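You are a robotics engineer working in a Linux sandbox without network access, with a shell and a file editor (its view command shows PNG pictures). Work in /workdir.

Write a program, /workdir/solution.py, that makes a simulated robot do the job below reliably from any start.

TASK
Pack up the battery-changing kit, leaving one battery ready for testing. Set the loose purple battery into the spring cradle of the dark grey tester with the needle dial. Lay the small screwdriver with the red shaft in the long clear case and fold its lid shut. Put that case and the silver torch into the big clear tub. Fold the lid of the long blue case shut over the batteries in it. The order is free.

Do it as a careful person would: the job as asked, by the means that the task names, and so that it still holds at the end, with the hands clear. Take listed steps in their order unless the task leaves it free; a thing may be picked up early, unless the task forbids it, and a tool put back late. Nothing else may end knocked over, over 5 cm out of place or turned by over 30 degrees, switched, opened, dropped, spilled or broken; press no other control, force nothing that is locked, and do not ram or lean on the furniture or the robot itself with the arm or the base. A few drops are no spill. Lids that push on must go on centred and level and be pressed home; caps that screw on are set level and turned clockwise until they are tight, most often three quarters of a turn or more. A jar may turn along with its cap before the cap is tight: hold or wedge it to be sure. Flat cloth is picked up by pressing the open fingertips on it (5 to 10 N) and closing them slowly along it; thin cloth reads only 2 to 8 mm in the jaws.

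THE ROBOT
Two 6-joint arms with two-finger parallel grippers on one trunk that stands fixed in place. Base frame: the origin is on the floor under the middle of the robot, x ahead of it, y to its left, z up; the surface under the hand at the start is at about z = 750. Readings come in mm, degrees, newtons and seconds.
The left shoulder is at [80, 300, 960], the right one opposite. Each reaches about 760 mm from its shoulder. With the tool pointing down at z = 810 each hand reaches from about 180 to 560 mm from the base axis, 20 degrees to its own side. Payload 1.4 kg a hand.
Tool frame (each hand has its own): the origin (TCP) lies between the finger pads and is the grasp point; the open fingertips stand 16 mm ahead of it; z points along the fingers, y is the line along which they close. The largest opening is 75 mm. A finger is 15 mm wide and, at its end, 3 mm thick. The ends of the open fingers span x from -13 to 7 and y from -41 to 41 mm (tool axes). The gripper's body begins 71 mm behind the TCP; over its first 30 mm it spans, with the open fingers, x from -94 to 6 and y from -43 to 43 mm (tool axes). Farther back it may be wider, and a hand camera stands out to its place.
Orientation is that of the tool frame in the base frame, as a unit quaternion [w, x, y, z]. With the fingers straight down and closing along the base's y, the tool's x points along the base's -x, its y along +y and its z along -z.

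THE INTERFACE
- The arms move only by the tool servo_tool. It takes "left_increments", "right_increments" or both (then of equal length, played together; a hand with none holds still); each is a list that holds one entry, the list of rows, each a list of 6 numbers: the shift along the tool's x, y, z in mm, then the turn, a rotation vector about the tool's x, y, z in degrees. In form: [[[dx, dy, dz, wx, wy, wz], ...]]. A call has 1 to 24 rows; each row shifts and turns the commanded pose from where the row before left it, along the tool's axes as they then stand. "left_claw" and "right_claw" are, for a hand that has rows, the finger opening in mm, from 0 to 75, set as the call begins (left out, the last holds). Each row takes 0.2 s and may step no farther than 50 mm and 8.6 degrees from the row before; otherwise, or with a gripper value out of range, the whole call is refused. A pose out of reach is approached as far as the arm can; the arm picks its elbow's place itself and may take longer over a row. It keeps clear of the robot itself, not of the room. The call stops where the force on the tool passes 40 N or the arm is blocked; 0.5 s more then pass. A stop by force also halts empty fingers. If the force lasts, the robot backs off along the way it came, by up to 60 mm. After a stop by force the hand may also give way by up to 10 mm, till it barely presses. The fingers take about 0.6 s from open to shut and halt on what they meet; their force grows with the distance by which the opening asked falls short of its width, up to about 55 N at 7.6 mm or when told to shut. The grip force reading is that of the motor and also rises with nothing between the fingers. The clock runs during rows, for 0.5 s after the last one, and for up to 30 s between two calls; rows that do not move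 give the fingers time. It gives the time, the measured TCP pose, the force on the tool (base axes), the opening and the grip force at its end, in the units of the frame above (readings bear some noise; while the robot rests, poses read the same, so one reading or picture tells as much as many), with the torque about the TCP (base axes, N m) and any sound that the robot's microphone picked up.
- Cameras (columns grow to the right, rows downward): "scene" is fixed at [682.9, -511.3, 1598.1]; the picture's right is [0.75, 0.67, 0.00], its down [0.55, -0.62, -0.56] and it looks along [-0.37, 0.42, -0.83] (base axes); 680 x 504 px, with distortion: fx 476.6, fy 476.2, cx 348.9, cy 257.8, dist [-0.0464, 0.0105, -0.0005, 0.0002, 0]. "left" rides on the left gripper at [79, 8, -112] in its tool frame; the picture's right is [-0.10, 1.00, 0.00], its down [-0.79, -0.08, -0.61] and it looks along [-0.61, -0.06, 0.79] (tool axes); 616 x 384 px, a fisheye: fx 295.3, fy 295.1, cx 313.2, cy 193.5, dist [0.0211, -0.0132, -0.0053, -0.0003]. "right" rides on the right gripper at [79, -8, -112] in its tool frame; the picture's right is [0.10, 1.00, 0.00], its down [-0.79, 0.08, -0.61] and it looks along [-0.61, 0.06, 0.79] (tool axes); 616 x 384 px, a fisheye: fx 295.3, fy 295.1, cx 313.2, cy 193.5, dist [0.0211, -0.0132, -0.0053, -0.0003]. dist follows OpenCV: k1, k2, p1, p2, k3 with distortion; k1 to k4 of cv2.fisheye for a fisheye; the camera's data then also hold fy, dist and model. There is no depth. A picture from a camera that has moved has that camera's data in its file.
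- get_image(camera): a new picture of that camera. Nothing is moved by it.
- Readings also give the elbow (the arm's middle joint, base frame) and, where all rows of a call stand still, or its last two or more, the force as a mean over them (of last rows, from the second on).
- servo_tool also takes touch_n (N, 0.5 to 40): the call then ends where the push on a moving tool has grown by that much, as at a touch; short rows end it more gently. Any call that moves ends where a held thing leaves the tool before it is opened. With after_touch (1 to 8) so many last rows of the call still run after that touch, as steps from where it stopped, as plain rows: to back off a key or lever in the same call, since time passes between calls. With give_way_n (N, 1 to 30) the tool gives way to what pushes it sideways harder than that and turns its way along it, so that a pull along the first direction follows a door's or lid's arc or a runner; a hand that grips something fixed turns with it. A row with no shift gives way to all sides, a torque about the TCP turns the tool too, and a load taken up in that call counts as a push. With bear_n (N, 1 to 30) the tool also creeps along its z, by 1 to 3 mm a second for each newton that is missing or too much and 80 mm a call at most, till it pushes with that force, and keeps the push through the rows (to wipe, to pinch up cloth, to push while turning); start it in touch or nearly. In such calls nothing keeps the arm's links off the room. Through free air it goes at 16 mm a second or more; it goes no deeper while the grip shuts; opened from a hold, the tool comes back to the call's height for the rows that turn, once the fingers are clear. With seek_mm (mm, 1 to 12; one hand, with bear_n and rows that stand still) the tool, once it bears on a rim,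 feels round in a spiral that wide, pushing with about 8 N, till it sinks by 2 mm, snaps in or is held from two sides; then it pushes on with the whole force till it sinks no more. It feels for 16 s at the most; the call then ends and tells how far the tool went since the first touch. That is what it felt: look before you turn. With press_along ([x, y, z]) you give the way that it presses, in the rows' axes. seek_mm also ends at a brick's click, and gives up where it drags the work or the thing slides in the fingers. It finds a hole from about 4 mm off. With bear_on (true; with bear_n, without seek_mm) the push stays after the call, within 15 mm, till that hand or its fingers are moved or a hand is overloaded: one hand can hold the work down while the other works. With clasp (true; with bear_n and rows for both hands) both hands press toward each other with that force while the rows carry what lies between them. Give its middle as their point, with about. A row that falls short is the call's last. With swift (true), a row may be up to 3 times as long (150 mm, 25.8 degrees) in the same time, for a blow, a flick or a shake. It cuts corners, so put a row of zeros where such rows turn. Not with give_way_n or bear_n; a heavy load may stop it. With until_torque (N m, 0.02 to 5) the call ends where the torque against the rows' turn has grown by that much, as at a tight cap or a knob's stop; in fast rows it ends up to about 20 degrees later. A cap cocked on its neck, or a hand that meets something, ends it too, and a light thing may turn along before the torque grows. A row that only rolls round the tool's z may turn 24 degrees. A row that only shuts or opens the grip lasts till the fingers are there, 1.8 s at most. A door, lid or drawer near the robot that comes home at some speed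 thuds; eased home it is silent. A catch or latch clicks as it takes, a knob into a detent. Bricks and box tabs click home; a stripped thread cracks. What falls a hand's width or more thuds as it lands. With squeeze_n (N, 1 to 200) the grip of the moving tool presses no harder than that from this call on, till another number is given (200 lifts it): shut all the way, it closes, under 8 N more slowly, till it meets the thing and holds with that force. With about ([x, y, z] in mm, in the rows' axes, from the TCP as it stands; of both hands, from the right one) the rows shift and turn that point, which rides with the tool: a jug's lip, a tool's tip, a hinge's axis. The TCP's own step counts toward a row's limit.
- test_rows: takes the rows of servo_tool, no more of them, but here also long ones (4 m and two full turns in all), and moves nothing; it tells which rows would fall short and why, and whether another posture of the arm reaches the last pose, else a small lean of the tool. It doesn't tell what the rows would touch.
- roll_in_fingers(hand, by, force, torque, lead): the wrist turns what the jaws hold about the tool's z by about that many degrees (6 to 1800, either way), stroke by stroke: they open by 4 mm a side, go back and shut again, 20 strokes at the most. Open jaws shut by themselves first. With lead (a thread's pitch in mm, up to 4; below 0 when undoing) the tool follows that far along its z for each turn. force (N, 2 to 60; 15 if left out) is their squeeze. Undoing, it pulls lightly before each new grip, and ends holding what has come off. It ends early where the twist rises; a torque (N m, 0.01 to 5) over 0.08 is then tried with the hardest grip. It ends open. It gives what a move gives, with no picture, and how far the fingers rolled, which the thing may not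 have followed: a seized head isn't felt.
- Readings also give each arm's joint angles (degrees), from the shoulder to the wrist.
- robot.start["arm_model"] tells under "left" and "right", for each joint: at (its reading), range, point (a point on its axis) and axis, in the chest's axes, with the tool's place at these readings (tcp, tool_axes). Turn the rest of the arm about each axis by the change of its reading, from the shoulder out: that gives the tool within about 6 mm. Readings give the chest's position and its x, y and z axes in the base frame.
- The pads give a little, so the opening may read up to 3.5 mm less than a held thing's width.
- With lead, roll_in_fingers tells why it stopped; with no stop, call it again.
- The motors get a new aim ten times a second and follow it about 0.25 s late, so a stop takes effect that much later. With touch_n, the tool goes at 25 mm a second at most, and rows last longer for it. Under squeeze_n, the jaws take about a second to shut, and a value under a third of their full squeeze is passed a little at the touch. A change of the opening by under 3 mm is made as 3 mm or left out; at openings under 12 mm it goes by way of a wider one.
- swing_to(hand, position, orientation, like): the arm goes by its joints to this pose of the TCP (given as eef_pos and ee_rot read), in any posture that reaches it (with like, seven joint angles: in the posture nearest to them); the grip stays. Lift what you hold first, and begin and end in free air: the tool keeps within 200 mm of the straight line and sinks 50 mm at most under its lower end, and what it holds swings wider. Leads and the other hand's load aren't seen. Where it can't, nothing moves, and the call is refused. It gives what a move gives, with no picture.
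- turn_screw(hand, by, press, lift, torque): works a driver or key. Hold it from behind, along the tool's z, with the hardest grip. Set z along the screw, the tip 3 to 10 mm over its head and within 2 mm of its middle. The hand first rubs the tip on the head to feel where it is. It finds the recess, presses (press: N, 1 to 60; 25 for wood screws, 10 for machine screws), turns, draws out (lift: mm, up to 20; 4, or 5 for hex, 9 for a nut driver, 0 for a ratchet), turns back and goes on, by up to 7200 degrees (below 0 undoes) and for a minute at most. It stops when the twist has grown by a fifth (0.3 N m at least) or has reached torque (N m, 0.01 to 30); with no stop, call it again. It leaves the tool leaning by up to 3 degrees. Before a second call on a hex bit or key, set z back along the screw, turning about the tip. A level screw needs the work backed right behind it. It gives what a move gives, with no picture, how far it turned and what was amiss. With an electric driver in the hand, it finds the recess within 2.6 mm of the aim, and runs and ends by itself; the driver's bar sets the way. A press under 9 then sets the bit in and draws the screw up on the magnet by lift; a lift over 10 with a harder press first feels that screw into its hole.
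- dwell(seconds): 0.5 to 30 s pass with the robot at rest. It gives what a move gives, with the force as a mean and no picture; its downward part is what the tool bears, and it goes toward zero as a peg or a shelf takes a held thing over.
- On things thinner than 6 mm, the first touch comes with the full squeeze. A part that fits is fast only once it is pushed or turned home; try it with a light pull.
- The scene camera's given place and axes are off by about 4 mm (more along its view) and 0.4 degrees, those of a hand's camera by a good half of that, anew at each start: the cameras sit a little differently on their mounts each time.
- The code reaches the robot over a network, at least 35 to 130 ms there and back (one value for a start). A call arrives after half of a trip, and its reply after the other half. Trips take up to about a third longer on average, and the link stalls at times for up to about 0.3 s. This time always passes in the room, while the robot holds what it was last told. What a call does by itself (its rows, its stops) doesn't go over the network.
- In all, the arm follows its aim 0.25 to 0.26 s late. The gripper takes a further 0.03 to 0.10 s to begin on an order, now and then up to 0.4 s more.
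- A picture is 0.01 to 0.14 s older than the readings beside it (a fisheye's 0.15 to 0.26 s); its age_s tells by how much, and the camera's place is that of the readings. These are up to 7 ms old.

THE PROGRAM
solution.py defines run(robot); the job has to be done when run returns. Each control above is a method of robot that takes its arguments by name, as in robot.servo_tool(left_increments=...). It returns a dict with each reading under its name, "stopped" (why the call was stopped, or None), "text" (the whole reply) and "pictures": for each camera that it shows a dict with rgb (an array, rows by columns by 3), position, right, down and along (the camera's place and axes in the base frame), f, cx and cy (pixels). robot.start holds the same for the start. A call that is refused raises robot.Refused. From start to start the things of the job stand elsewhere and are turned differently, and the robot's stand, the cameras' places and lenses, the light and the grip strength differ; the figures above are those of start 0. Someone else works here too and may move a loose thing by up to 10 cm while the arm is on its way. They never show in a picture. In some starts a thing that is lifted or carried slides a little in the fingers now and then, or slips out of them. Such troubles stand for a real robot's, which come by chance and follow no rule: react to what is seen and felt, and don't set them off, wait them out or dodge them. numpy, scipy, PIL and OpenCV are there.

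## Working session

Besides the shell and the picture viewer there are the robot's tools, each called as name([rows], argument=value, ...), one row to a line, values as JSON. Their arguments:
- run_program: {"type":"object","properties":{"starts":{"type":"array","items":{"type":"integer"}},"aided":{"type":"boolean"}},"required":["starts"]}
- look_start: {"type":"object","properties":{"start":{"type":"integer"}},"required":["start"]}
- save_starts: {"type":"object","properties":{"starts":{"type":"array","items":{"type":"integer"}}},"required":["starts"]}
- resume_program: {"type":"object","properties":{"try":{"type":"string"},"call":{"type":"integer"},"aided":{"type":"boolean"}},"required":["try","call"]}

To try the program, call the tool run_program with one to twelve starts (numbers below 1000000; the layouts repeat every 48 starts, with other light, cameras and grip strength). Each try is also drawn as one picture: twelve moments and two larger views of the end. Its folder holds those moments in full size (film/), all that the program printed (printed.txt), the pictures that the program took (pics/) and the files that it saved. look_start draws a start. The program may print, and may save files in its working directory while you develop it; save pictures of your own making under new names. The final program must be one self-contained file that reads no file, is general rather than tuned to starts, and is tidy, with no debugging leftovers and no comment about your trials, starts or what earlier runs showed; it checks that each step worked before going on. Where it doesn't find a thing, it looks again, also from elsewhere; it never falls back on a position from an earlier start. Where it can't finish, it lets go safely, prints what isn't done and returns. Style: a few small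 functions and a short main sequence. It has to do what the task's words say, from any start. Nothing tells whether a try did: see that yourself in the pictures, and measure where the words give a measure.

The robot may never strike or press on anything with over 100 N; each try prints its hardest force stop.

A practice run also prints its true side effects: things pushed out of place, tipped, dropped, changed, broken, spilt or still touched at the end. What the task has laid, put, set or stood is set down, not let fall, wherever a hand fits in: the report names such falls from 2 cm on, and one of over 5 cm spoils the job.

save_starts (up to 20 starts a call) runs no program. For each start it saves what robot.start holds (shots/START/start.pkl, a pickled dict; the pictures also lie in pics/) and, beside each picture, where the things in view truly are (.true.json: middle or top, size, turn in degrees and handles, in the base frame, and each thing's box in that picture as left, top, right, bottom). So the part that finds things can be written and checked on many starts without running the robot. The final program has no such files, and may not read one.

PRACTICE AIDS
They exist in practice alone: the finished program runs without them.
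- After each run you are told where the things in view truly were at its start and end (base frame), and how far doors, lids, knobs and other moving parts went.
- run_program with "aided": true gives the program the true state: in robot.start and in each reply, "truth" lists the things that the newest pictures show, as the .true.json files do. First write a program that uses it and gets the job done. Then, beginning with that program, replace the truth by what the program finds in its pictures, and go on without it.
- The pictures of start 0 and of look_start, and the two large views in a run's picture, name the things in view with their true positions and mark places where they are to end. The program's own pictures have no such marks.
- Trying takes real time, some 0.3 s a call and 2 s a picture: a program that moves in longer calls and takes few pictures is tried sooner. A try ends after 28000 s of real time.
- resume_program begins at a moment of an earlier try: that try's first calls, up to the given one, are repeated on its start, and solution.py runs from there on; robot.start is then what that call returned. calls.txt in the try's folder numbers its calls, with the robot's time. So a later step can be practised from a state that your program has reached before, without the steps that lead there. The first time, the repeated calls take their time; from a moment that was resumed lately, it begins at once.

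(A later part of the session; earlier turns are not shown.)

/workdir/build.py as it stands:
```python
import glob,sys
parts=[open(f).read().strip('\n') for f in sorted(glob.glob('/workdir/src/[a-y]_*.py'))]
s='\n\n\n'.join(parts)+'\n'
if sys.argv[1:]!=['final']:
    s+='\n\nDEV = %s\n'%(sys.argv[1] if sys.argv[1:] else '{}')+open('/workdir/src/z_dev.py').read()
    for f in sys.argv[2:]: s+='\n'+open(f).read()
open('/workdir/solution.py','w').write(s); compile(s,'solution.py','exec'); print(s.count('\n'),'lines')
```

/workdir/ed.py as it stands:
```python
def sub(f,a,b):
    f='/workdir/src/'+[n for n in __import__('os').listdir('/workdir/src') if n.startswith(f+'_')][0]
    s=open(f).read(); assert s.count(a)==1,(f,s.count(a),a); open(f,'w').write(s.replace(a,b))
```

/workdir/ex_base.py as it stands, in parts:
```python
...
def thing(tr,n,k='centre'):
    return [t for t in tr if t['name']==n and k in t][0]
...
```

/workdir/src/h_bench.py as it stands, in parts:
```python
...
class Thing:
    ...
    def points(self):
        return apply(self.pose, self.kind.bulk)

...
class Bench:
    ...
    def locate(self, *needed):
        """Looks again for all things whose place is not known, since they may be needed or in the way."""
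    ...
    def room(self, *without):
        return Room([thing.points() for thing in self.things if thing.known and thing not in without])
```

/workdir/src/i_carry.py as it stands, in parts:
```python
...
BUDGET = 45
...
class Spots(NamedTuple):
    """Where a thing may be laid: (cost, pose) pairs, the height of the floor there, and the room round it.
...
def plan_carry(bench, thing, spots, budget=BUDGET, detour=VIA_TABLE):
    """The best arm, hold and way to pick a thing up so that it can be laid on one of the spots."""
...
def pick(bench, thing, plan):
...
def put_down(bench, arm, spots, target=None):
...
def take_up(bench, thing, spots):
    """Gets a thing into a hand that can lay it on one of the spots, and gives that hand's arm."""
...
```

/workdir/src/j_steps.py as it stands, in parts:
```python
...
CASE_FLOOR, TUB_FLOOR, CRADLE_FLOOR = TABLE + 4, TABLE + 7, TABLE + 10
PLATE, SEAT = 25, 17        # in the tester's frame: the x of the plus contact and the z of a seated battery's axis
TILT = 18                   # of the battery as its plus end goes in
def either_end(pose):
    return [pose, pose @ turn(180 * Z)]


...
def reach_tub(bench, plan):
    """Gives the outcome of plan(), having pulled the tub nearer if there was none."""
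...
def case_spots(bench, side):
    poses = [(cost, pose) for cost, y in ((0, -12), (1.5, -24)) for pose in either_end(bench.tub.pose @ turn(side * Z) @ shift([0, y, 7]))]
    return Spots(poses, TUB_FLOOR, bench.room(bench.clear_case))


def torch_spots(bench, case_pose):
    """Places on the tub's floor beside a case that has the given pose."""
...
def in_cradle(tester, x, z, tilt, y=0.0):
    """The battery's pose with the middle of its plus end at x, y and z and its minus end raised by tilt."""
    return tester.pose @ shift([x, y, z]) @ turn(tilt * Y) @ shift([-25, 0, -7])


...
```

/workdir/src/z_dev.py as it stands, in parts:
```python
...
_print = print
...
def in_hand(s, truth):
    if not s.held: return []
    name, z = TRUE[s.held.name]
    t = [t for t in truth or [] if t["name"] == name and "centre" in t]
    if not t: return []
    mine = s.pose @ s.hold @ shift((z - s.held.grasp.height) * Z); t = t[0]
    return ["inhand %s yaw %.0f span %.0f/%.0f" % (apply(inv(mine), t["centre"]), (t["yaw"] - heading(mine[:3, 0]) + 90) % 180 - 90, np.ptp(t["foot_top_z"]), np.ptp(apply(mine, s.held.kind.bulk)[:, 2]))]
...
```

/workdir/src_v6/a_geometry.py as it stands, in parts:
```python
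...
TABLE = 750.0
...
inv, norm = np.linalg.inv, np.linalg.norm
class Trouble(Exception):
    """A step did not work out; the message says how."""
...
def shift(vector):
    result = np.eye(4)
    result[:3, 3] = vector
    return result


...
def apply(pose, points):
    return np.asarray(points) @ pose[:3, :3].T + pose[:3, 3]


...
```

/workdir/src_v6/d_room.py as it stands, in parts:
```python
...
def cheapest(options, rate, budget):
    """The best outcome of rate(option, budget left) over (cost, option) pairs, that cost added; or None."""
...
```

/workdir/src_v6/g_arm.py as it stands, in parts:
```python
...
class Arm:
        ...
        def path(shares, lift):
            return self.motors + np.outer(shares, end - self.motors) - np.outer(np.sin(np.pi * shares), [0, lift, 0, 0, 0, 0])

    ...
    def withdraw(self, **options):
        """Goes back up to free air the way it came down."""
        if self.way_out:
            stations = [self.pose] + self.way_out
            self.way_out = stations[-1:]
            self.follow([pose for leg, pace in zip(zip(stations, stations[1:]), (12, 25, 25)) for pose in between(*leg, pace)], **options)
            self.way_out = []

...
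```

```bash
cd /workdir && cat > e17.py <<'EOF'
from ed import sub
sub('j','''def stow_screwdriver(bench):
    screwdriver, case = bench.screwdriver, bench.clear_case
    bench.locate(case, screwdriver)
    spots = Spots([(cost, pose) for cost, y in ((0, -8), (0.7, -14)) for pose in either_end(case.pose @ shift([0, y, 4]))],
                  CASE_FLOOR, bench.room(screwdriver))
    put_down(bench, take_up(bench, screwdriver, spots), spots, case)
    if np.any(abs(apply(inv(case.pose), screwdriver.points())[:, :2]) > [106, 34]):
        raise Trouble("the screwdriver does not lie in the clear case")
    bench.things.remove(screwdriver)
''','''def stow(bench, thing, holder, half_size, choose_spots):
    """Lays a thing into a holder of the given half length and width, unless it lies there already."""
    def inside():
        return np.all(abs(apply(inv(holder.pose), thing.points())[:, :2]) < half_size)

    bench.locate(holder, thing)
    if not inside():
        spots = choose_spots(bench)
        put_down(bench, take_up(bench, thing, spots), spots, holder)
    if not inside():
        raise Trouble(f"the {thing.name} does not lie in the {holder.name}")
    holder.contents.append(thing)


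def screwdriver_spots(bench):
    poses = [(cost, pose) for cost, y in ((0, -8), (0.7, -14)) for pose in either_end(bench.clear_case.pose @ shift([0, y, 4]))]
    return Spots(poses, CASE_FLOOR, bench.room(bench.screwdriver))


def stow_screwdriver(bench):
    stow(bench, bench.screwdriver, bench.clear_case, (106, 34), screwdriver_spots)
    bench.things.remove(bench.screwdriver)
''')
sub('j','''def stow_case(bench):
    def rate(side, budget):''','''def choose_case_spots(bench):
    """The case's places on that side of the tub which also leaves a good way in for the torch."""
    def rate(side, budget):''')
sub('j','''    bench.locate(bench.tub, bench.clear_case, bench.torch)
    side = reach_tub(bench, lambda: cheapest([(0, 90), (0, 270), (3, 0), (3, 180)], rate, 1.4 * BUDGET))
    spots = case_spots(bench, side.angle)
    put_down(bench, take_up(bench, bench.clear_case, spots), spots, bench.tub)
    bench.tub.contents.append(bench.clear_case)


def stow_torch(bench):
    bench.locate(bench.tub, bench.torch)
    reach_tub(bench, lambda: plan_carry(bench, bench.torch, torch_spots(bench, bench.clear_case.pose)))
    spots = torch_spots(bench, bench.clear_case.pose)
    put_down(bench, take_up(bench, bench.torch, spots), spots, bench.tub)
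    bench.tub.contents.append(bench.torch)
''','''    bench.locate(bench.torch)
    side = reach_tub(bench, lambda: cheapest([(0, 90), (0, 270), (3, 0), (3, 180)], rate, 1.4 * BUDGET))
    return case_spots(bench, side.angle)


def choose_torch_spots(bench):
    reach_tub(bench, lambda: plan_carry(bench, bench.torch, torch_spots(bench, bench.clear_case.pose)))
    return torch_spots(bench, bench.clear_case.pose)


def stow_case(bench):
    stow(bench, bench.clear_case, bench.tub, (125, 125), choose_case_spots)


def stow_torch(bench):
    stow(bench, bench.torch, bench.tub, (125, 125), choose_torch_spots)
''')
EOF
python3 e17.py; grep "state load_battery" runs/033_start38/log.txt; grep "state stow_case" runs/033_start34/log.txt; sed -n 75,156p src/d_room.py
```

```text
== state load_battery at call 86
== state load_battery at call 239
== state stow_case at call 171
            free[:, part] = np.minimum(free[:, part], nearest)
        return np.min(free - shape[:, 3], 1, initial=np.inf)

    def crowding(self, poses, shape):
        """For each pose, what it costs to come so close to things."""
        clearance = self.clearance(poses, shape)
        return np.where(clearance > 2, 40 / clearance.clip(2, AMPLE) - 40 / AMPLE, np.inf)


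BODY = Room([rounded_square(48, z) + [60, y, 0] for y in (-300, 300) for z in range(860, 1020, 8)], floor=0)


def clears_body(chain, stations, shape):
    """Whether the robot, which goes by its motors' angles, will let the hand pass by its own body."""
    way = np.linspace(stations[:-1], stations[1:], 6).reshape(-1, 6)
    return BODY.clearance([chain.forward(motors)[0] for motors in way], shape).min() > 12


def cheapest(options, rate, budget):
    """The best outcome of rate(option, budget left) over (cost, option) pairs, that cost added; or None."""
    best = None
    for cost, option in sorted(options, key=lambda pair: pair[0]):
        if cost + 0.3 >= budget:
            break
        outcome = rate(option, budget - cost)
        if outcome and outcome.cost + cost < budget:
            budget = outcome.cost + cost
            best = outcome._replace(cost=budget)
    return best


class Route(NamedTuple):
    """A way down from free air: its top, a pose just short of the goal, and the goal."""
    cost: float
    top: np.ndarray = None
    near: np.ndarray = None
    goal: np.ndarray = None


def route_to(chain, goal, shape, room, budget, load=NOTHING):
    """The roomiest way down to a pose, or None; the camera sees that pose from its top, and its last leg runs along the fingers.

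    The shape has to keep clear of the room all the way, the load only higher up, where it could catch on a rim.
    """
    near = goal @ shift(-32 * Z)
    stations = [chain.reaches(goal), chain.reaches(near)]
    if any(motors is None for motors in stations) or not clears_body(chain, stations, shape):
        return None
    shape = np.vstack([shape, balls([apply(inv(goal), chain.forward(stations[0])[1][4])], 48)])
    least = room.crowding(between(near, goal, 8), shape).max()
    outward = unit((goal[:3, 3] - chain.points[0]) * [1, 1, 0])

    def rate(bend, budget):
        for back in (0, 35, 70, 105):
            top = raised(nudged(near @ shift(-back * Z), np.r_[-bend[0] * outward, bend[1] * np.cross(outward, Z)]), shape, FREE_AIR)
            if chain.sees(top, goal[:3, 3]):
                break
        if not chain.may_reach(top[None])[0]:
            return None
        way = np.array(between(top, near, 9))
        cost = max(room.crowding(way, shape).max(), room.crowding(way[way[:, 2, 3] > goal[2, 3] + 75], load).max(initial=0)) - least
        motors = chain.reaches(top) if cost < budget else None
        if motors is not None and clears_body(chain, [stations[1], motors], shape[:-1]):
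            return Route(max(cost, 0), top, near, goal)

    bends = (0, 0), (30, 0), (0, 12), (30, 12), (70, 0), (70, 12), (0, 24), (-30, 0)
    return cheapest([(least + 0.02 * i, bend) for i, bend in enumerate(bends)], rate, budget)


def best_route(chain, costs, goals, shape, room, budget, load=NOTHING):
    """The best route to any of an array of goals, each of which has a cost of its own."""
    likely = chain.may_reach(goals) & (costs < budget)
    if not likely.any():
        return None
    options = [(cost + crowding, (goal, crowding)) for cost, goal, crowding
               in zip(costs[likely], goals[likely], room.crowding(goals[likely], shape))]

    def rate(option, budget):
        route = route_to(chain, option[0], shape, room, budget + option[1], load)
        return route and route._replace(cost=route.cost - option[1])

    return cheapest(options, rate, budget)
```

```bash
cd /workdir && python3 - <<'EOF'
from ed import sub
sub('z','''    pickle.dump(state, open("state_%s.pkl" % name, "wb"))''','''    while os.path.exists("state_%s.pkl" % name): name += "_"
    pickle.dump(state, open("state_%s.pkl" % name, "wb"))''')
EOF
cat > ex10.py <<'EOF'
def exp(bench):
    battery, tester = bench.battery, bench.tester
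    home = battery.pose
    for i in range(7):
        spots = Spots([(0, in_cradle(tester, PLATE - 6, SEAT + 3, TILT))], CRADLE_FLOOR, bench.room(battery), in_cradle(tester, PLATE + 6, SEAT + 2, 3), ((0, 42), (2, 36)), station=-6)
        bench.locate(battery)
        plan = plan_carry(bench, battery, spots)
        pick(bench, battery, plan); arm = plan.arm
        line = plan.route.goal
        roll = np.degrees(np.arcsin(abs(line[2, 1])))
        arm.withdraw()
        _print("roll %.0f" % roll, "hold", arm.hold[:3, 3], "gap", arm.gap, *in_hand(arm, bench.robot.truth))
        put_down(bench, arm, Spots([(0, home)], TABLE, bench.room(battery)))
EOF
grep "state shut_clear" runs/033_start38/log.txt; python3 build.py "dict(resume='/workdir/runs/033_start38/state_shut_clear_case.pkl', steps=['shut_clear_case','exp'], tries=1)" ex10.py
```

```text
== state shut_clear_case at call 72
1950 lines
```

```bash
cd /workdir && ls && cat ex10.py && wc -l src/*.py solution.py
```

```text
ba.py
bat.pkl
bl.sh
boxcal.py
build.py
ctx.sh
d1.txt
d2.txt
dev.py
e1.py
e10.py
e11.py
e12.py
e13.py
e14.py
e15.py
e16.py
e17.py
e2.py
e3.py
e4.py
e5.py
e6.py
e7.py
e8.py
e9.py
ed.py
ex1.py
ex10.py
ex2.py
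ex3.py
ex4.py
ex5.py
ex6.py
ex7.py
ex8.py
ex9.py
ex_base.py
fake.py
fit2.py
fitk.py
geo.py
kin.py
lg.sh
mont.py
o.txt
o1.txt
o2.txt
orth.py
p005_0.pkl
p005_12.pkl
p005_7.pkl
p006.pkl
p1.py
par.sh
pics
reba.py
runs
seed.txt
shapefit.py
shots
solution.py
src
src_v1
src_v2
src_v3
src_v4
src_v5
src_v6
start0
t1.py
t10.py
t11.py
t12.py
t13.py
t14.py
t15.py
t16.py
t17.py
t18.py
t19.py
t2.py
t20.py
t21.py
t22.py
t3.py
t30.py
t31.py
t32.py
t33.py
t34.py
t35.py
t36.py
t37.py
t38.py
t39.py
t4.py
t40.py
t41.py
t42.py
t43.py
t44.py
t45.py
t46.py
t47.py
t48.py
t5.py
t50.py
t51.py
t52.py
t53.py
t54.py
t55.py
t56.py
t57.py
t58.py
t59.py
t6.py
t60.py
t61.py
t62.py
t63.py
t64.py
t65.py
t66.py
t67.py
t68.py
t69.py
t7.py
t70.py
t71.py
t72.py
t8.py
t9.py
torch.pkl
tr.py
tubfit.pkl
tubfit2.pkl
v
def exp(bench):
    battery, tester = bench.battery, bench.tester
    home = battery.pose
    for i in range(7):
        spots = Spots([(0, in_cradle(tester, PLATE - 6, SEAT + 3, TILT))], CRADLE_FLOOR, bench.room(battery), in_cradle(tester, PLATE + 6, SEAT + 2, 3), ((0, 42), (2, 36)), station=-6)
        bench.locate(battery)
        plan = plan_carry(bench, battery, spots)
        pick(bench, battery, plan); arm = plan.arm
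        line = plan.route.goal
        roll = np.degrees(np.arcsin(abs(line[2, 1])))
        arm.withdraw()
        _print("roll %.0f" % roll, "hold", arm.hold[:3, 3], "gap", arm.gap, *in_hand(arm, bench.robot.truth))
        put_down(bench, arm, Spots([(0, home)], TABLE, bench.room(battery)))
    95 src/a_geometry.py
   111 src/b_chain.py
   226 src/c_views.py
   156 src/d_room.py
    93 src/e_things.py
   148 src/f_finding.py
   167 src/g_arm.py
   173 src/h_bench.py
   240 src/i_carry.py
   340 src/j_steps.py
    37 src/k_main.py
   129 src/z_dev.py
  1950 solution.py
  3865 total
```

resume_program(try="033_start38", call=72, aided=true)

```text
start 38: the program ran to its end; ended at 134 s after 18 calls; force stops 0; side effects: none; picture: runs/034_start38/film.png
truly, at the start (base frame, mm): doubtful battery middle [669.0, 171.0, 757.0], turned 56.0 degrees; tester cradle top [654.0, 76.0, 760.0], turned -90.0 degrees; small screwdriver middle [347.0, 150.0, 757.0], turned -89.0 degrees; clear case top [487.0, 179.0, 754.0], turned -177.0 degrees; clear case lid middle [490.0, 136.0, 804.0], turned to 95.0 degrees (shut 0.0, open 95.0); clear case middle [487.0, 179.0, 759.0], turned -177.0 degrees; clear plastic tub middle [581.0, -137.0, 808.0], turned -95.0 degrees; torch middle [344.0, -84.0, 772.0], turned -68.0 degrees; blue case lid middle [533.0, -411.0, 808.0], turned to 90.0 degrees (shut 0.0, open 95.0); new battery middle [470.0, -345.0, 761.0], turned -88.0 degrees; new battery middle [486.0, -347.0, 761.0], turned -91.0 degrees; new battery middle [503.0, -353.0, 761.0], turned 94.0 degrees; blue case middle [490.0, -411.0, 760.0], turned -90.0 degrees; notebook middle [680.0, -480.0, 756.0], turned -6.0 degrees; test button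 middle [678.0, 79.0, 773.0], slid to -0.0 (shut 0.0, open 3.0); battery tester middle [690.0, 79.0, 764.0], turned -90.0 degrees
truly, at the end (base frame, mm): doubtful battery middle [669.0, 171.0, 757.0], turned 56.0 degrees; tester cradle top [654.0, 76.0, 760.0], turned -90.0 degrees; small screwdriver middle [485.0, 187.0, 761.0], turned -177.0 degrees; clear case top [487.0, 180.0, 754.0], turned -177.0 degrees; clear case lid middle [487.0, 181.0, 774.0], turned to -0.0 degrees (shut 0.0, open 95.0); clear case middle [487.0, 180.0, 759.0], turned -177.0 degrees; clear plastic tub middle [581.0, -137.0, 808.0], turned -95.0 degrees; torch middle [344.0, -84.0, 772.0], turned -68.0 degrees; blue case lid middle [489.0, -411.0, 775.0], turned to -0.0 degrees (shut 0.0, open 95.0); test button middle [678.0, 79.0, 773.0], slid to -0.0 (shut 0.0, open 3.0); battery tester middle [690.0, 79.0, 764.0], turned -90.0 degrees; blue case middle [490.0, -411.0, 760.0], turned -90.0 degrees; new battery middle [470.0, -345.0, 761.0], turned -88.0 degrees; new battery middle [486.0, -347.0, 761.0], turned -91.0 degrees; new battery middle [503.0, -353.0, 761.0], turned 94.0 degrees
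truly, parts that move: clear case lid turns from 0 (shut) to 95 (open) degrees: 95 at the start, -0 to 95 on the way, -0 at the end; blue case lid turns from 0 (shut) to 95 (open) degrees: 90 at the start, -0 to 90 on the way, -0 at the end; test button slides from 0 (shut) to 3 (open) mm: -0 at the start, -0 to -0 on the way, -0 at the end; reverse button slides from 0 (shut) to 2 (open) mm: -0 at the start, -0 to -0 on the way, -0 at the end; forward button slides from 0 (shut) to 2 (open) mm: -0 at the start, -0 to -0 on the way, -0 at the end
Traceback (most recent call last):
  File "solution.py", line 1931, in run
    for name in DEV["steps"]: attempt(bench, globals()[name], DEV.get("tries", 2))
                              ~~~~~~~^^^^^^^^^^^^^^^^^^^^^^^^^^^^^^^^^^^^^^^^^^^^^
  File "solution.py", line 1923, in attempt
    say("==", step.__name__, "t", bench.robot.t, "call", CALLS[0]); return _attempt(bench, step, *a, **k)
                                                                           ~~~~~~~~^^^^^^^^^^^^^^^^^^^^^^
  File "solution.py", line 1786, in attempt
    step(bench)
    ~~~~^^^^^^^
  File "solution.py", line 1945, in exp
    pick(bench, battery, plan); arm = plan.arm
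    ~~~~^^^^^^^^^^^^^^^^^^^^^^
  File "solution.py", line 1338, in pick
    goal = approach(bench, arm, thing, plan.route, claw=grasp.opening)
  File "solution.py", line 1890, in approach
    say(" approach", arm.side, thing and thing.name, "holding", arm.held and arm.held.name, _route(route)); return _approach(bench, arm, thing, route, *a, **k)
                                                                                                                   ~~~~~~~~~^^^^^^^^^^^^^^^^^^^^^^^^^^^^^^^^^^^
  File "solution.py", line 1320, in approach
    arm.swing(arm.chain.motors_for(route.top)[0], claw=None if arm.held else 75)
              ~~~~~~~~~~~~~~~~~~~~^^^^^^^^^^^
  File "solution.py", line 180, in motors_for
    bearing = heading(apply(pose, WRIST) - self.points[0])
                      ~~~~~^^^^^^^^^^^^^
  File "solution.py", line 69, in apply
    return np.asarray(points) @ pose[:3, :3].T + pose[:3, 3]
                                ~~~~^^^^^^^^
TypeError: 'NoneType' object is not subscriptable
```

```bash
cd /workdir && cat src/a_geometry.py src/b_chain.py src/d_room.py
```

```text
"""Packs up the battery-changing kit and leaves one battery in the tester.

Lengths are in mm, angles in degrees, poses are 4 x 4 matrices in the base frame.
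"""
import functools
import itertools
from typing import NamedTuple

import cv2
import numpy as np
from scipy import sparse
from scipy.optimize import least_squares
from scipy.spatial import cKDTree
from scipy.spatial.transform import Rotation

TABLE = 750.0
X, Y, Z = np.eye(3)
inv, norm = np.linalg.inv, np.linalg.norm


class Trouble(Exception):
    """A step did not work out; the message says how."""


# ---------------------------------------------------------------- geometry

def turn(vector):
    """The pose that turns by a rotation vector."""
    result = np.eye(4)
    result[:3, :3] = cv2.Rodrigues(np.radians(np.asarray(vector, float)))[0]
    return result


def shift(vector):
    result = np.eye(4)
    result[:3, 3] = vector
    return result


def step_pose(step):
    return shift(step[:3]) @ turn(step[3:])


def angles(pose):
    """The rotation vector of a pose."""
    return np.degrees(Rotation.from_matrix(pose[:3, :3]).as_rotvec())


def difference(pose, other):
    """The shift and the turn, along the base's axes, that lead from other to pose."""
    return np.r_[pose[:3, 3] - other[:3, 3], angles(pose[:3, :3] @ other[:3, :3].T)]


def nudged(pose, change):
    """The pose after a shift and a turn along the base's axes; undoes difference."""
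    result = turn(change[3:]) @ pose
    result[:3, 3] = pose[:3, 3] + change[:3]
    return result


def frame(axes, origin):
    u, _, v = np.linalg.svd(np.array(axes, float).T)
    result = shift(origin)
    result[:3, :3] = u @ v
    return result


def apply(pose, points):
    return np.asarray(points) @ pose[:3, :3].T + pose[:3, 3]


def flat_pose(x, y, yaw):
    """The pose of a thing that lies on the table."""
    return shift([x, y, TABLE]) @ turn(yaw * Z)


def heading(vector):
    return np.degrees(np.arctan2(vector[1], vector[0]))


def unit(vectors):
    return vectors / norm(vectors, axis=-1, keepdims=True)


def lattice(xs, ys, zs):
    return np.stack(np.meshgrid(xs, ys, zs, indexing="ij"), -1).reshape(-1, 3).astype(float)


def between(start, end, pace, turn_pace=6.0):
    """Poses on the straight line from start to end, the last one being end."""
    change = difference(end, start)
    count = int(np.ceil(max(norm(change[:3]) / pace, norm(change[3:]) / turn_pace, 1)))
    return [nudged(start, change * (i + 1) / count) for i in range(count)]


# ---------------------------------------------------------------- the arm's model

WRIST = np.array([-44, 0, -166])


class Chain:
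    """One arm's kinematics, as read from the motors and as it truly stands.

    errors holds the joints' zero errors (6), the camera's shift and turn on its mount (6)
    and the shift and lean of the arm's foot (6).
    """
    ERROR_SPREAD = np.array([1, 1, 1, 3, 2, 2, 0.5, 0.5, 0.8, 0.3, 0.3, 0.3, 10, 10, 6, 0.5, 1, 0.1])
    SAG = np.array([0, 0.04, 0.13, 0.55, 0.8, 0])       # degrees for each N m
    MASSES = np.array([0, 1.3, 1.0, 0.35, 0.35, 0.7])   # kg, of the link after each joint
    STIFFNESS = np.array([70, 88, 90, 13, 5, 4])        # N m for each radian that a joint is held off its aim
    PLAY = np.array([0.145, 0.01, 0, 0, 0.04, 0.02])    # degrees that a joint trails its reading

    def __init__(self, start, side):
        model = start["arm_model"][side]
        chest = frame(start["chest axes"], start["chest position"])
        self.used = [i for i, axis in enumerate(model["axis"]) if np.any(axis)]
        self.home = np.array(model["at"])[self.used]
        self.limits = np.array(model["range"])[self.used]
        self.points = apply(chest, np.array(model["point"])[self.used])
        self.axes = np.array(model["axis"])[self.used] @ chest[:3, :3].T
        self.axes /= norm(self.axes, axis=1, keepdims=True)
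        self.tool = chest @ frame(model["tool_axes"], model["tcp"])
        self.mount = inv(self.tool) @ camera_pose(start["pictures"][side])
        self.errors, self.likely_errors = np.zeros(18), np.zeros(18)

    def forward(self, joints):
        """The tool's pose and each joint's point and axis."""
        pose, points, axes = np.eye(4), [], []
        for point, axis, angle in zip(self.points, self.axes, joints - self.home):
            points.append(pose[:3, :3] @ point + pose[:3, 3])
            axes.append(pose[:3, :3] @ axis)
            link = turn(axis * angle)
            link[:3, 3] = point - link[:3, :3] @ point
            pose = pose @ link
        return pose @ self.tool, np.array(points), np.array(axes)

    def inverse(self, pose, seed):
        """The joint angles nearest to seed that give the pose, and how far they miss it."""
        joints, weight = np.array(seed, float), np.array([1, 1, 1, 200, 200, 200])
        for _ in range(30):
            now, points, axes = self.forward(joints)
            turn_left = cv2.Rodrigues(pose[:3, :3] @ now[:3, :3].T)[0].ravel()
            miss = np.r_[pose[:3, 3] - now[:3, 3], turn_left] * weight
            if norm(miss) < 0.02:
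                break
            slope = np.vstack([np.cross(axes, now[:3, 3] - points).T, axes.T]) * weight[:, None]
            step = np.degrees(np.linalg.solve(slope.T @ slope + 9 * np.eye(6), slope.T @ miss))
            joints = np.clip(joints + step / max(1, abs(step).max() / 25), *self.limits.T)
        return joints, norm(miss)

    def sag(self, joints):
        """How far each joint gives under the arm's own weight."""
        tool, points, axes = self.forward(joints)
        centres = np.array([points[0], points[1:3].mean(0), points[2:4].mean(0), points[3],
                            points[4], apply(tool, [-43, 0, -90])])
        moments = [self.MASSES[i:] @ (centres[i:] - points[i]) for i in range(6)]
        return self.SAG * np.sum(np.cross(moments, -0.00981 * Z) * axes, 1)

    def strain(self, joints, force):
        """How far beyond these angles the joints have to aim for the tool to push with a force."""
        tool, points, axes = self.forward(joints)
        return np.degrees(np.sum(np.cross(tool[:3, 3] - points, force / 1000) * axes, 1) / self.STIFFNESS)

    def lean(self, errors):
        return shift(self.points[0]) @ step_pose(errors[12:]) @ shift(-self.points[0])

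    def true_pose(self, links, errors):
        """The tool's true pose; links are the motors' angles with the sag added."""
        return self.lean(errors) @ self.forward(links + errors[:6])[0]

    def true_mount(self, errors):
        return step_pose(errors[6:12]) @ self.mount

    def true_camera(self, links, errors):
        return self.true_pose(links, errors) @ self.true_mount(errors)

    def motors_for(self, pose, seed=None):
        """The motors' angles that truly give the pose, and how far they miss it."""
        if seed is None:
            bearing = heading(apply(pose, WRIST) - self.points[0])
            roll = (heading(-pose[:3, 0]) - bearing + 180) % 360 - 180
            seed = [bearing * self.axes[0, 2], 40, 90, 30, 90, roll * self.axes[5, 2]]
        links, miss = self.inverse(inv(self.lean(self.errors)) @ pose, seed)
        return links - self.errors[:6] - self.sag(links), miss

    def may_reach(self, poses):
        """A quick test, for an array of poses, of the elbow's stretch and the wrist's roll."""
        wrists = poses[:, :3, :3] @ WRIST + poses[:, :3, 3] - self.points[0]
        outward = unit(wrists * [1, 1, 0])
        across = np.cross(Z, outward)
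        last_links = unit(poses[:, :3, 2] - across * np.sum(across * poses[:, :3, 2], 1, keepdims=True))
        stretch = norm(wrists - 74 * last_links - 20 * outward - 41 * Z, axis=1)
        return (stretch < 510) & (np.sum(across * poses[:, :3, 1], 1) > -0.5)

    def sees(self, pose, point):
        """Whether a point lies well within the picture of the hand's camera."""
        right, down, along = apply(inv(pose @ self.mount), point)
        return abs(down) < 0.54 * along and abs(right) < along

    def reaches(self, pose):
        """The motors' angles for a pose that leaves the elbow bent and no joint at its end, else None."""
        if not self.may_reach(pose[None])[0]:
            return None
        motors, miss = self.motors_for(pose)
        spare = np.minimum(motors - self.limits[:, 0], self.limits[:, 1] - motors)
        return motors if miss < 0.2 and spare.min() > 4 and motors[2] > 42 else None
# ---------------------------------------------------------------- shapes and room to move

DOWN = np.diag([-1.0, 1, -1, 1])
FREE_AIR = TABLE + 140
AMPLE = 16.0
NOTHING = np.zeros((0, 4))
FINGER = np.array([                 # sections along the tool's z: z, x from, x to, thickness
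    (16, -5, 5, 3), (0, -21, 6, 5.5), (-20, -41, 7, 11), (-34, -60, 8, 16), (-43, -92, 9, 22), (-62, -92, 10, 22)])
FINGER_MARKS = np.array([[5.3, -39.3, 12.5], [5.3, 39.3, 12.5]])


def block(low, high, spacing=6.0):
    """Points that fill a box."""
    return lattice(*(np.linspace(a, b, int(np.ceil((b - a) / spacing)) + 1) for a, b in zip(low, high)))


def rounded_square(half, z, count=48, stretch=1.018):
    """A level ring that is a little longer along y than along x."""
    around = np.linspace(0, 2 * np.pi, count, endpoint=False)
    ring = np.c_[np.cos(around), np.sin(around), 0 * around]
    return half * ring / norm(ring, 3.4, axis=1, keepdims=True) * [1 / stretch, stretch, 0] + z * Z


def balls(points, radius=0.0):
    return np.c_[points, np.full(len(points), radius)]


def placed(pose, shape):
    return np.c_[apply(pose, shape[:, :3]), shape[:, 3]]


@functools.lru_cache
def hand_shape(gap):
    """The hand as balls in the tool's frame: rows of x, y, z and radius."""
    pieces = [[[80, 0, -118, 22], [-44, 0, -105, 34], [-82, 0, -88, 22], [-44, 0, -165, 40], [-44, 0, -235, 48]],
              balls(block((0, 0, -118), (60, 0, -118), 15), 10), balls(lattice(range(-86, 1, 12), [-36, 36], [-72]), 9),
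              balls(lattice([-86, -1], [-22, -7, 7, 22], [-72]), 9)]
    for z in (14.5, 8, 0, -10, -21, -34, -52):
        back, front, thickness = (np.interp(-z, -FINGER[:, 0], FINGER[:, i]) for i in (1, 2, 3))
        xs = np.linspace(back + thickness / 3, front - thickness / 3, int((front - back) / (thickness / 2 + 6)) + 2)
        pieces.append(balls(lattice(xs, [(gap + thickness) / 2, -(gap + thickness) / 2], [z]), thickness / 2))
    return np.vstack(pieces)


def lowest(poses, shape):
    return np.min(poses[..., 2, :3] @ shape[:, :3].T - shape[:, 3], -1) + poses[..., 2, 3]


def raised(poses, shape, floor):
    """The poses, lifted as far as it takes to keep the shape above a floor."""
    poses = np.array(poses)
    poses[..., 2, 3] += np.maximum(0, floor - lowest(poses, shape))
    return poses


def leaning(chain, position, yaw, lean):
    """A pose with the fingers down, but leaning away from the arm's foot."""
    return shift(position) @ turn(lean * unit(np.cross(position - chain.points[0], Z))) @ turn(yaw * Z) @ DOWN


class Room:
    """What a hand has to keep clear of: a floor, the beam that bears the arms and the given points."""
    BEAM = np.vstack([block((160, -430, 796), (160, 430, 860)), block((60, -430, 860), (160, 430, 860), 8)])

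    def __init__(self, clouds, floor=TABLE):
        self.tree, self.floor = cKDTree(np.vstack([self.BEAM, *clouds])), floor

    def clearance(self, poses, shape):
        """For each pose, how far the shape stays from everything."""
        poses = np.array(poses)
        points = shape[:, :3] @ poses[:, :3, :3].transpose(0, 2, 1) + poses[:, None, :3, 3]
        free = np.where(shape[:, 2] < -25, points[..., 2] - self.floor, np.inf)
        for part in (shape[:, 3] <= 11, shape[:, 3] > 11):
            nearest = self.tree.query(points[:, part], distance_upper_bound=AMPLE + shape[part, 3].max(initial=0))[0]
            free[:, part] = np.minimum(free[:, part], nearest)
        return np.min(free - shape[:, 3], 1, initial=np.inf)

    def crowding(self, poses, shape):
        """For each pose, what it costs to come so close to things."""
        clearance = self.clearance(poses, shape)
        return np.where(clearance > 2, 40 / clearance.clip(2, AMPLE) - 40 / AMPLE, np.inf)


BODY = Room([rounded_square(48, z) + [60, y, 0] for y in (-300, 300) for z in range(860, 1020, 8)], floor=0)


def clears_body(chain, stations, shape):
    """Whether the robot, which goes by its motors' angles, will let the hand pass by its own body."""
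    way = np.linspace(stations[:-1], stations[1:], 6).reshape(-1, 6)
    return BODY.clearance([chain.forward(motors)[0] for motors in way], shape).min() > 12


def cheapest(options, rate, budget):
    """The best outcome of rate(option, budget left) over (cost, option) pairs, that cost added; or None."""
    best = None
    for cost, option in sorted(options, key=lambda pair: pair[0]):
        if cost + 0.3 >= budget:
            break
        outcome = rate(option, budget - cost)
        if outcome and outcome.cost + cost < budget:
            budget = outcome.cost + cost
            best = outcome._replace(cost=budget)
    return best


class Route(NamedTuple):
    """A way down from free air: its top, a pose just short of the goal, and the goal."""
    cost: float
    top: np.ndarray = None
    near: np.ndarray = None
    goal: np.ndarray = None


def route_to(chain, goal, shape, room, budget, load=NOTHING):
    """The roomiest way down to a pose, or None; the camera sees that pose from its top, and its last leg runs along the fingers.

    The shape has to keep clear of the room all the way, the load only higher up, where it could catch on a rim.
    """
    near = goal @ shift(-32 * Z)
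    stations = [chain.reaches(goal), chain.reaches(near)]
    if any(motors is None for motors in stations) or not clears_body(chain, stations, shape):
        return None
    shape = np.vstack([shape, balls([apply(inv(goal), chain.forward(stations[0])[1][4])], 48)])
    least = room.crowding(between(near, goal, 8), shape).max()
    outward = unit((goal[:3, 3] - chain.points[0]) * [1, 1, 0])

    def rate(bend, budget):
        for back in (0, 35, 70, 105):
            top = raised(nudged(near @ shift(-back * Z), np.r_[-bend[0] * outward, bend[1] * np.cross(outward, Z)]), shape, FREE_AIR)
            if chain.sees(top, goal[:3, 3]):
                break
        if not chain.may_reach(top[None])[0]:
            return None
        way = np.array(between(top, near, 9))
        cost = max(room.crowding(way, shape).max(), room.crowding(way[way[:, 2, 3] > goal[2, 3] + 75], load).max(initial=0)) - least
        motors = chain.reaches(top) if cost < budget else None
        if motors is not None and clears_body(chain, [stations[1], motors], shape[:-1]):
            return Route(max(cost, 0), top, near, goal)

    bends = (0, 0), (30, 0), (0, 12), (30, 12), (70, 0), (70, 12), (0, 24), (-30, 0)
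    return cheapest([(least + 0.02 * i, bend) for i, bend in enumerate(bends)], rate, budget)


def best_route(chain, costs, goals, shape, room, budget, load=NOTHING):
    """The best route to any of an array of goals, each of which has a cost of its own."""
    likely = chain.may_reach(goals) & (costs < budget)
    if not likely.any():
        return None
    options = [(cost + crowding, (goal, crowding)) for cost, goal, crowding
               in zip(costs[likely], goals[likely], room.crowding(goals[likely], shape))]

    def rate(option, budget):
        route = route_to(chain, option[0], shape, room, budget + option[1], load)
        return route and route._replace(cost=route.cost - option[1])

    return cheapest(options, rate, budget)
```

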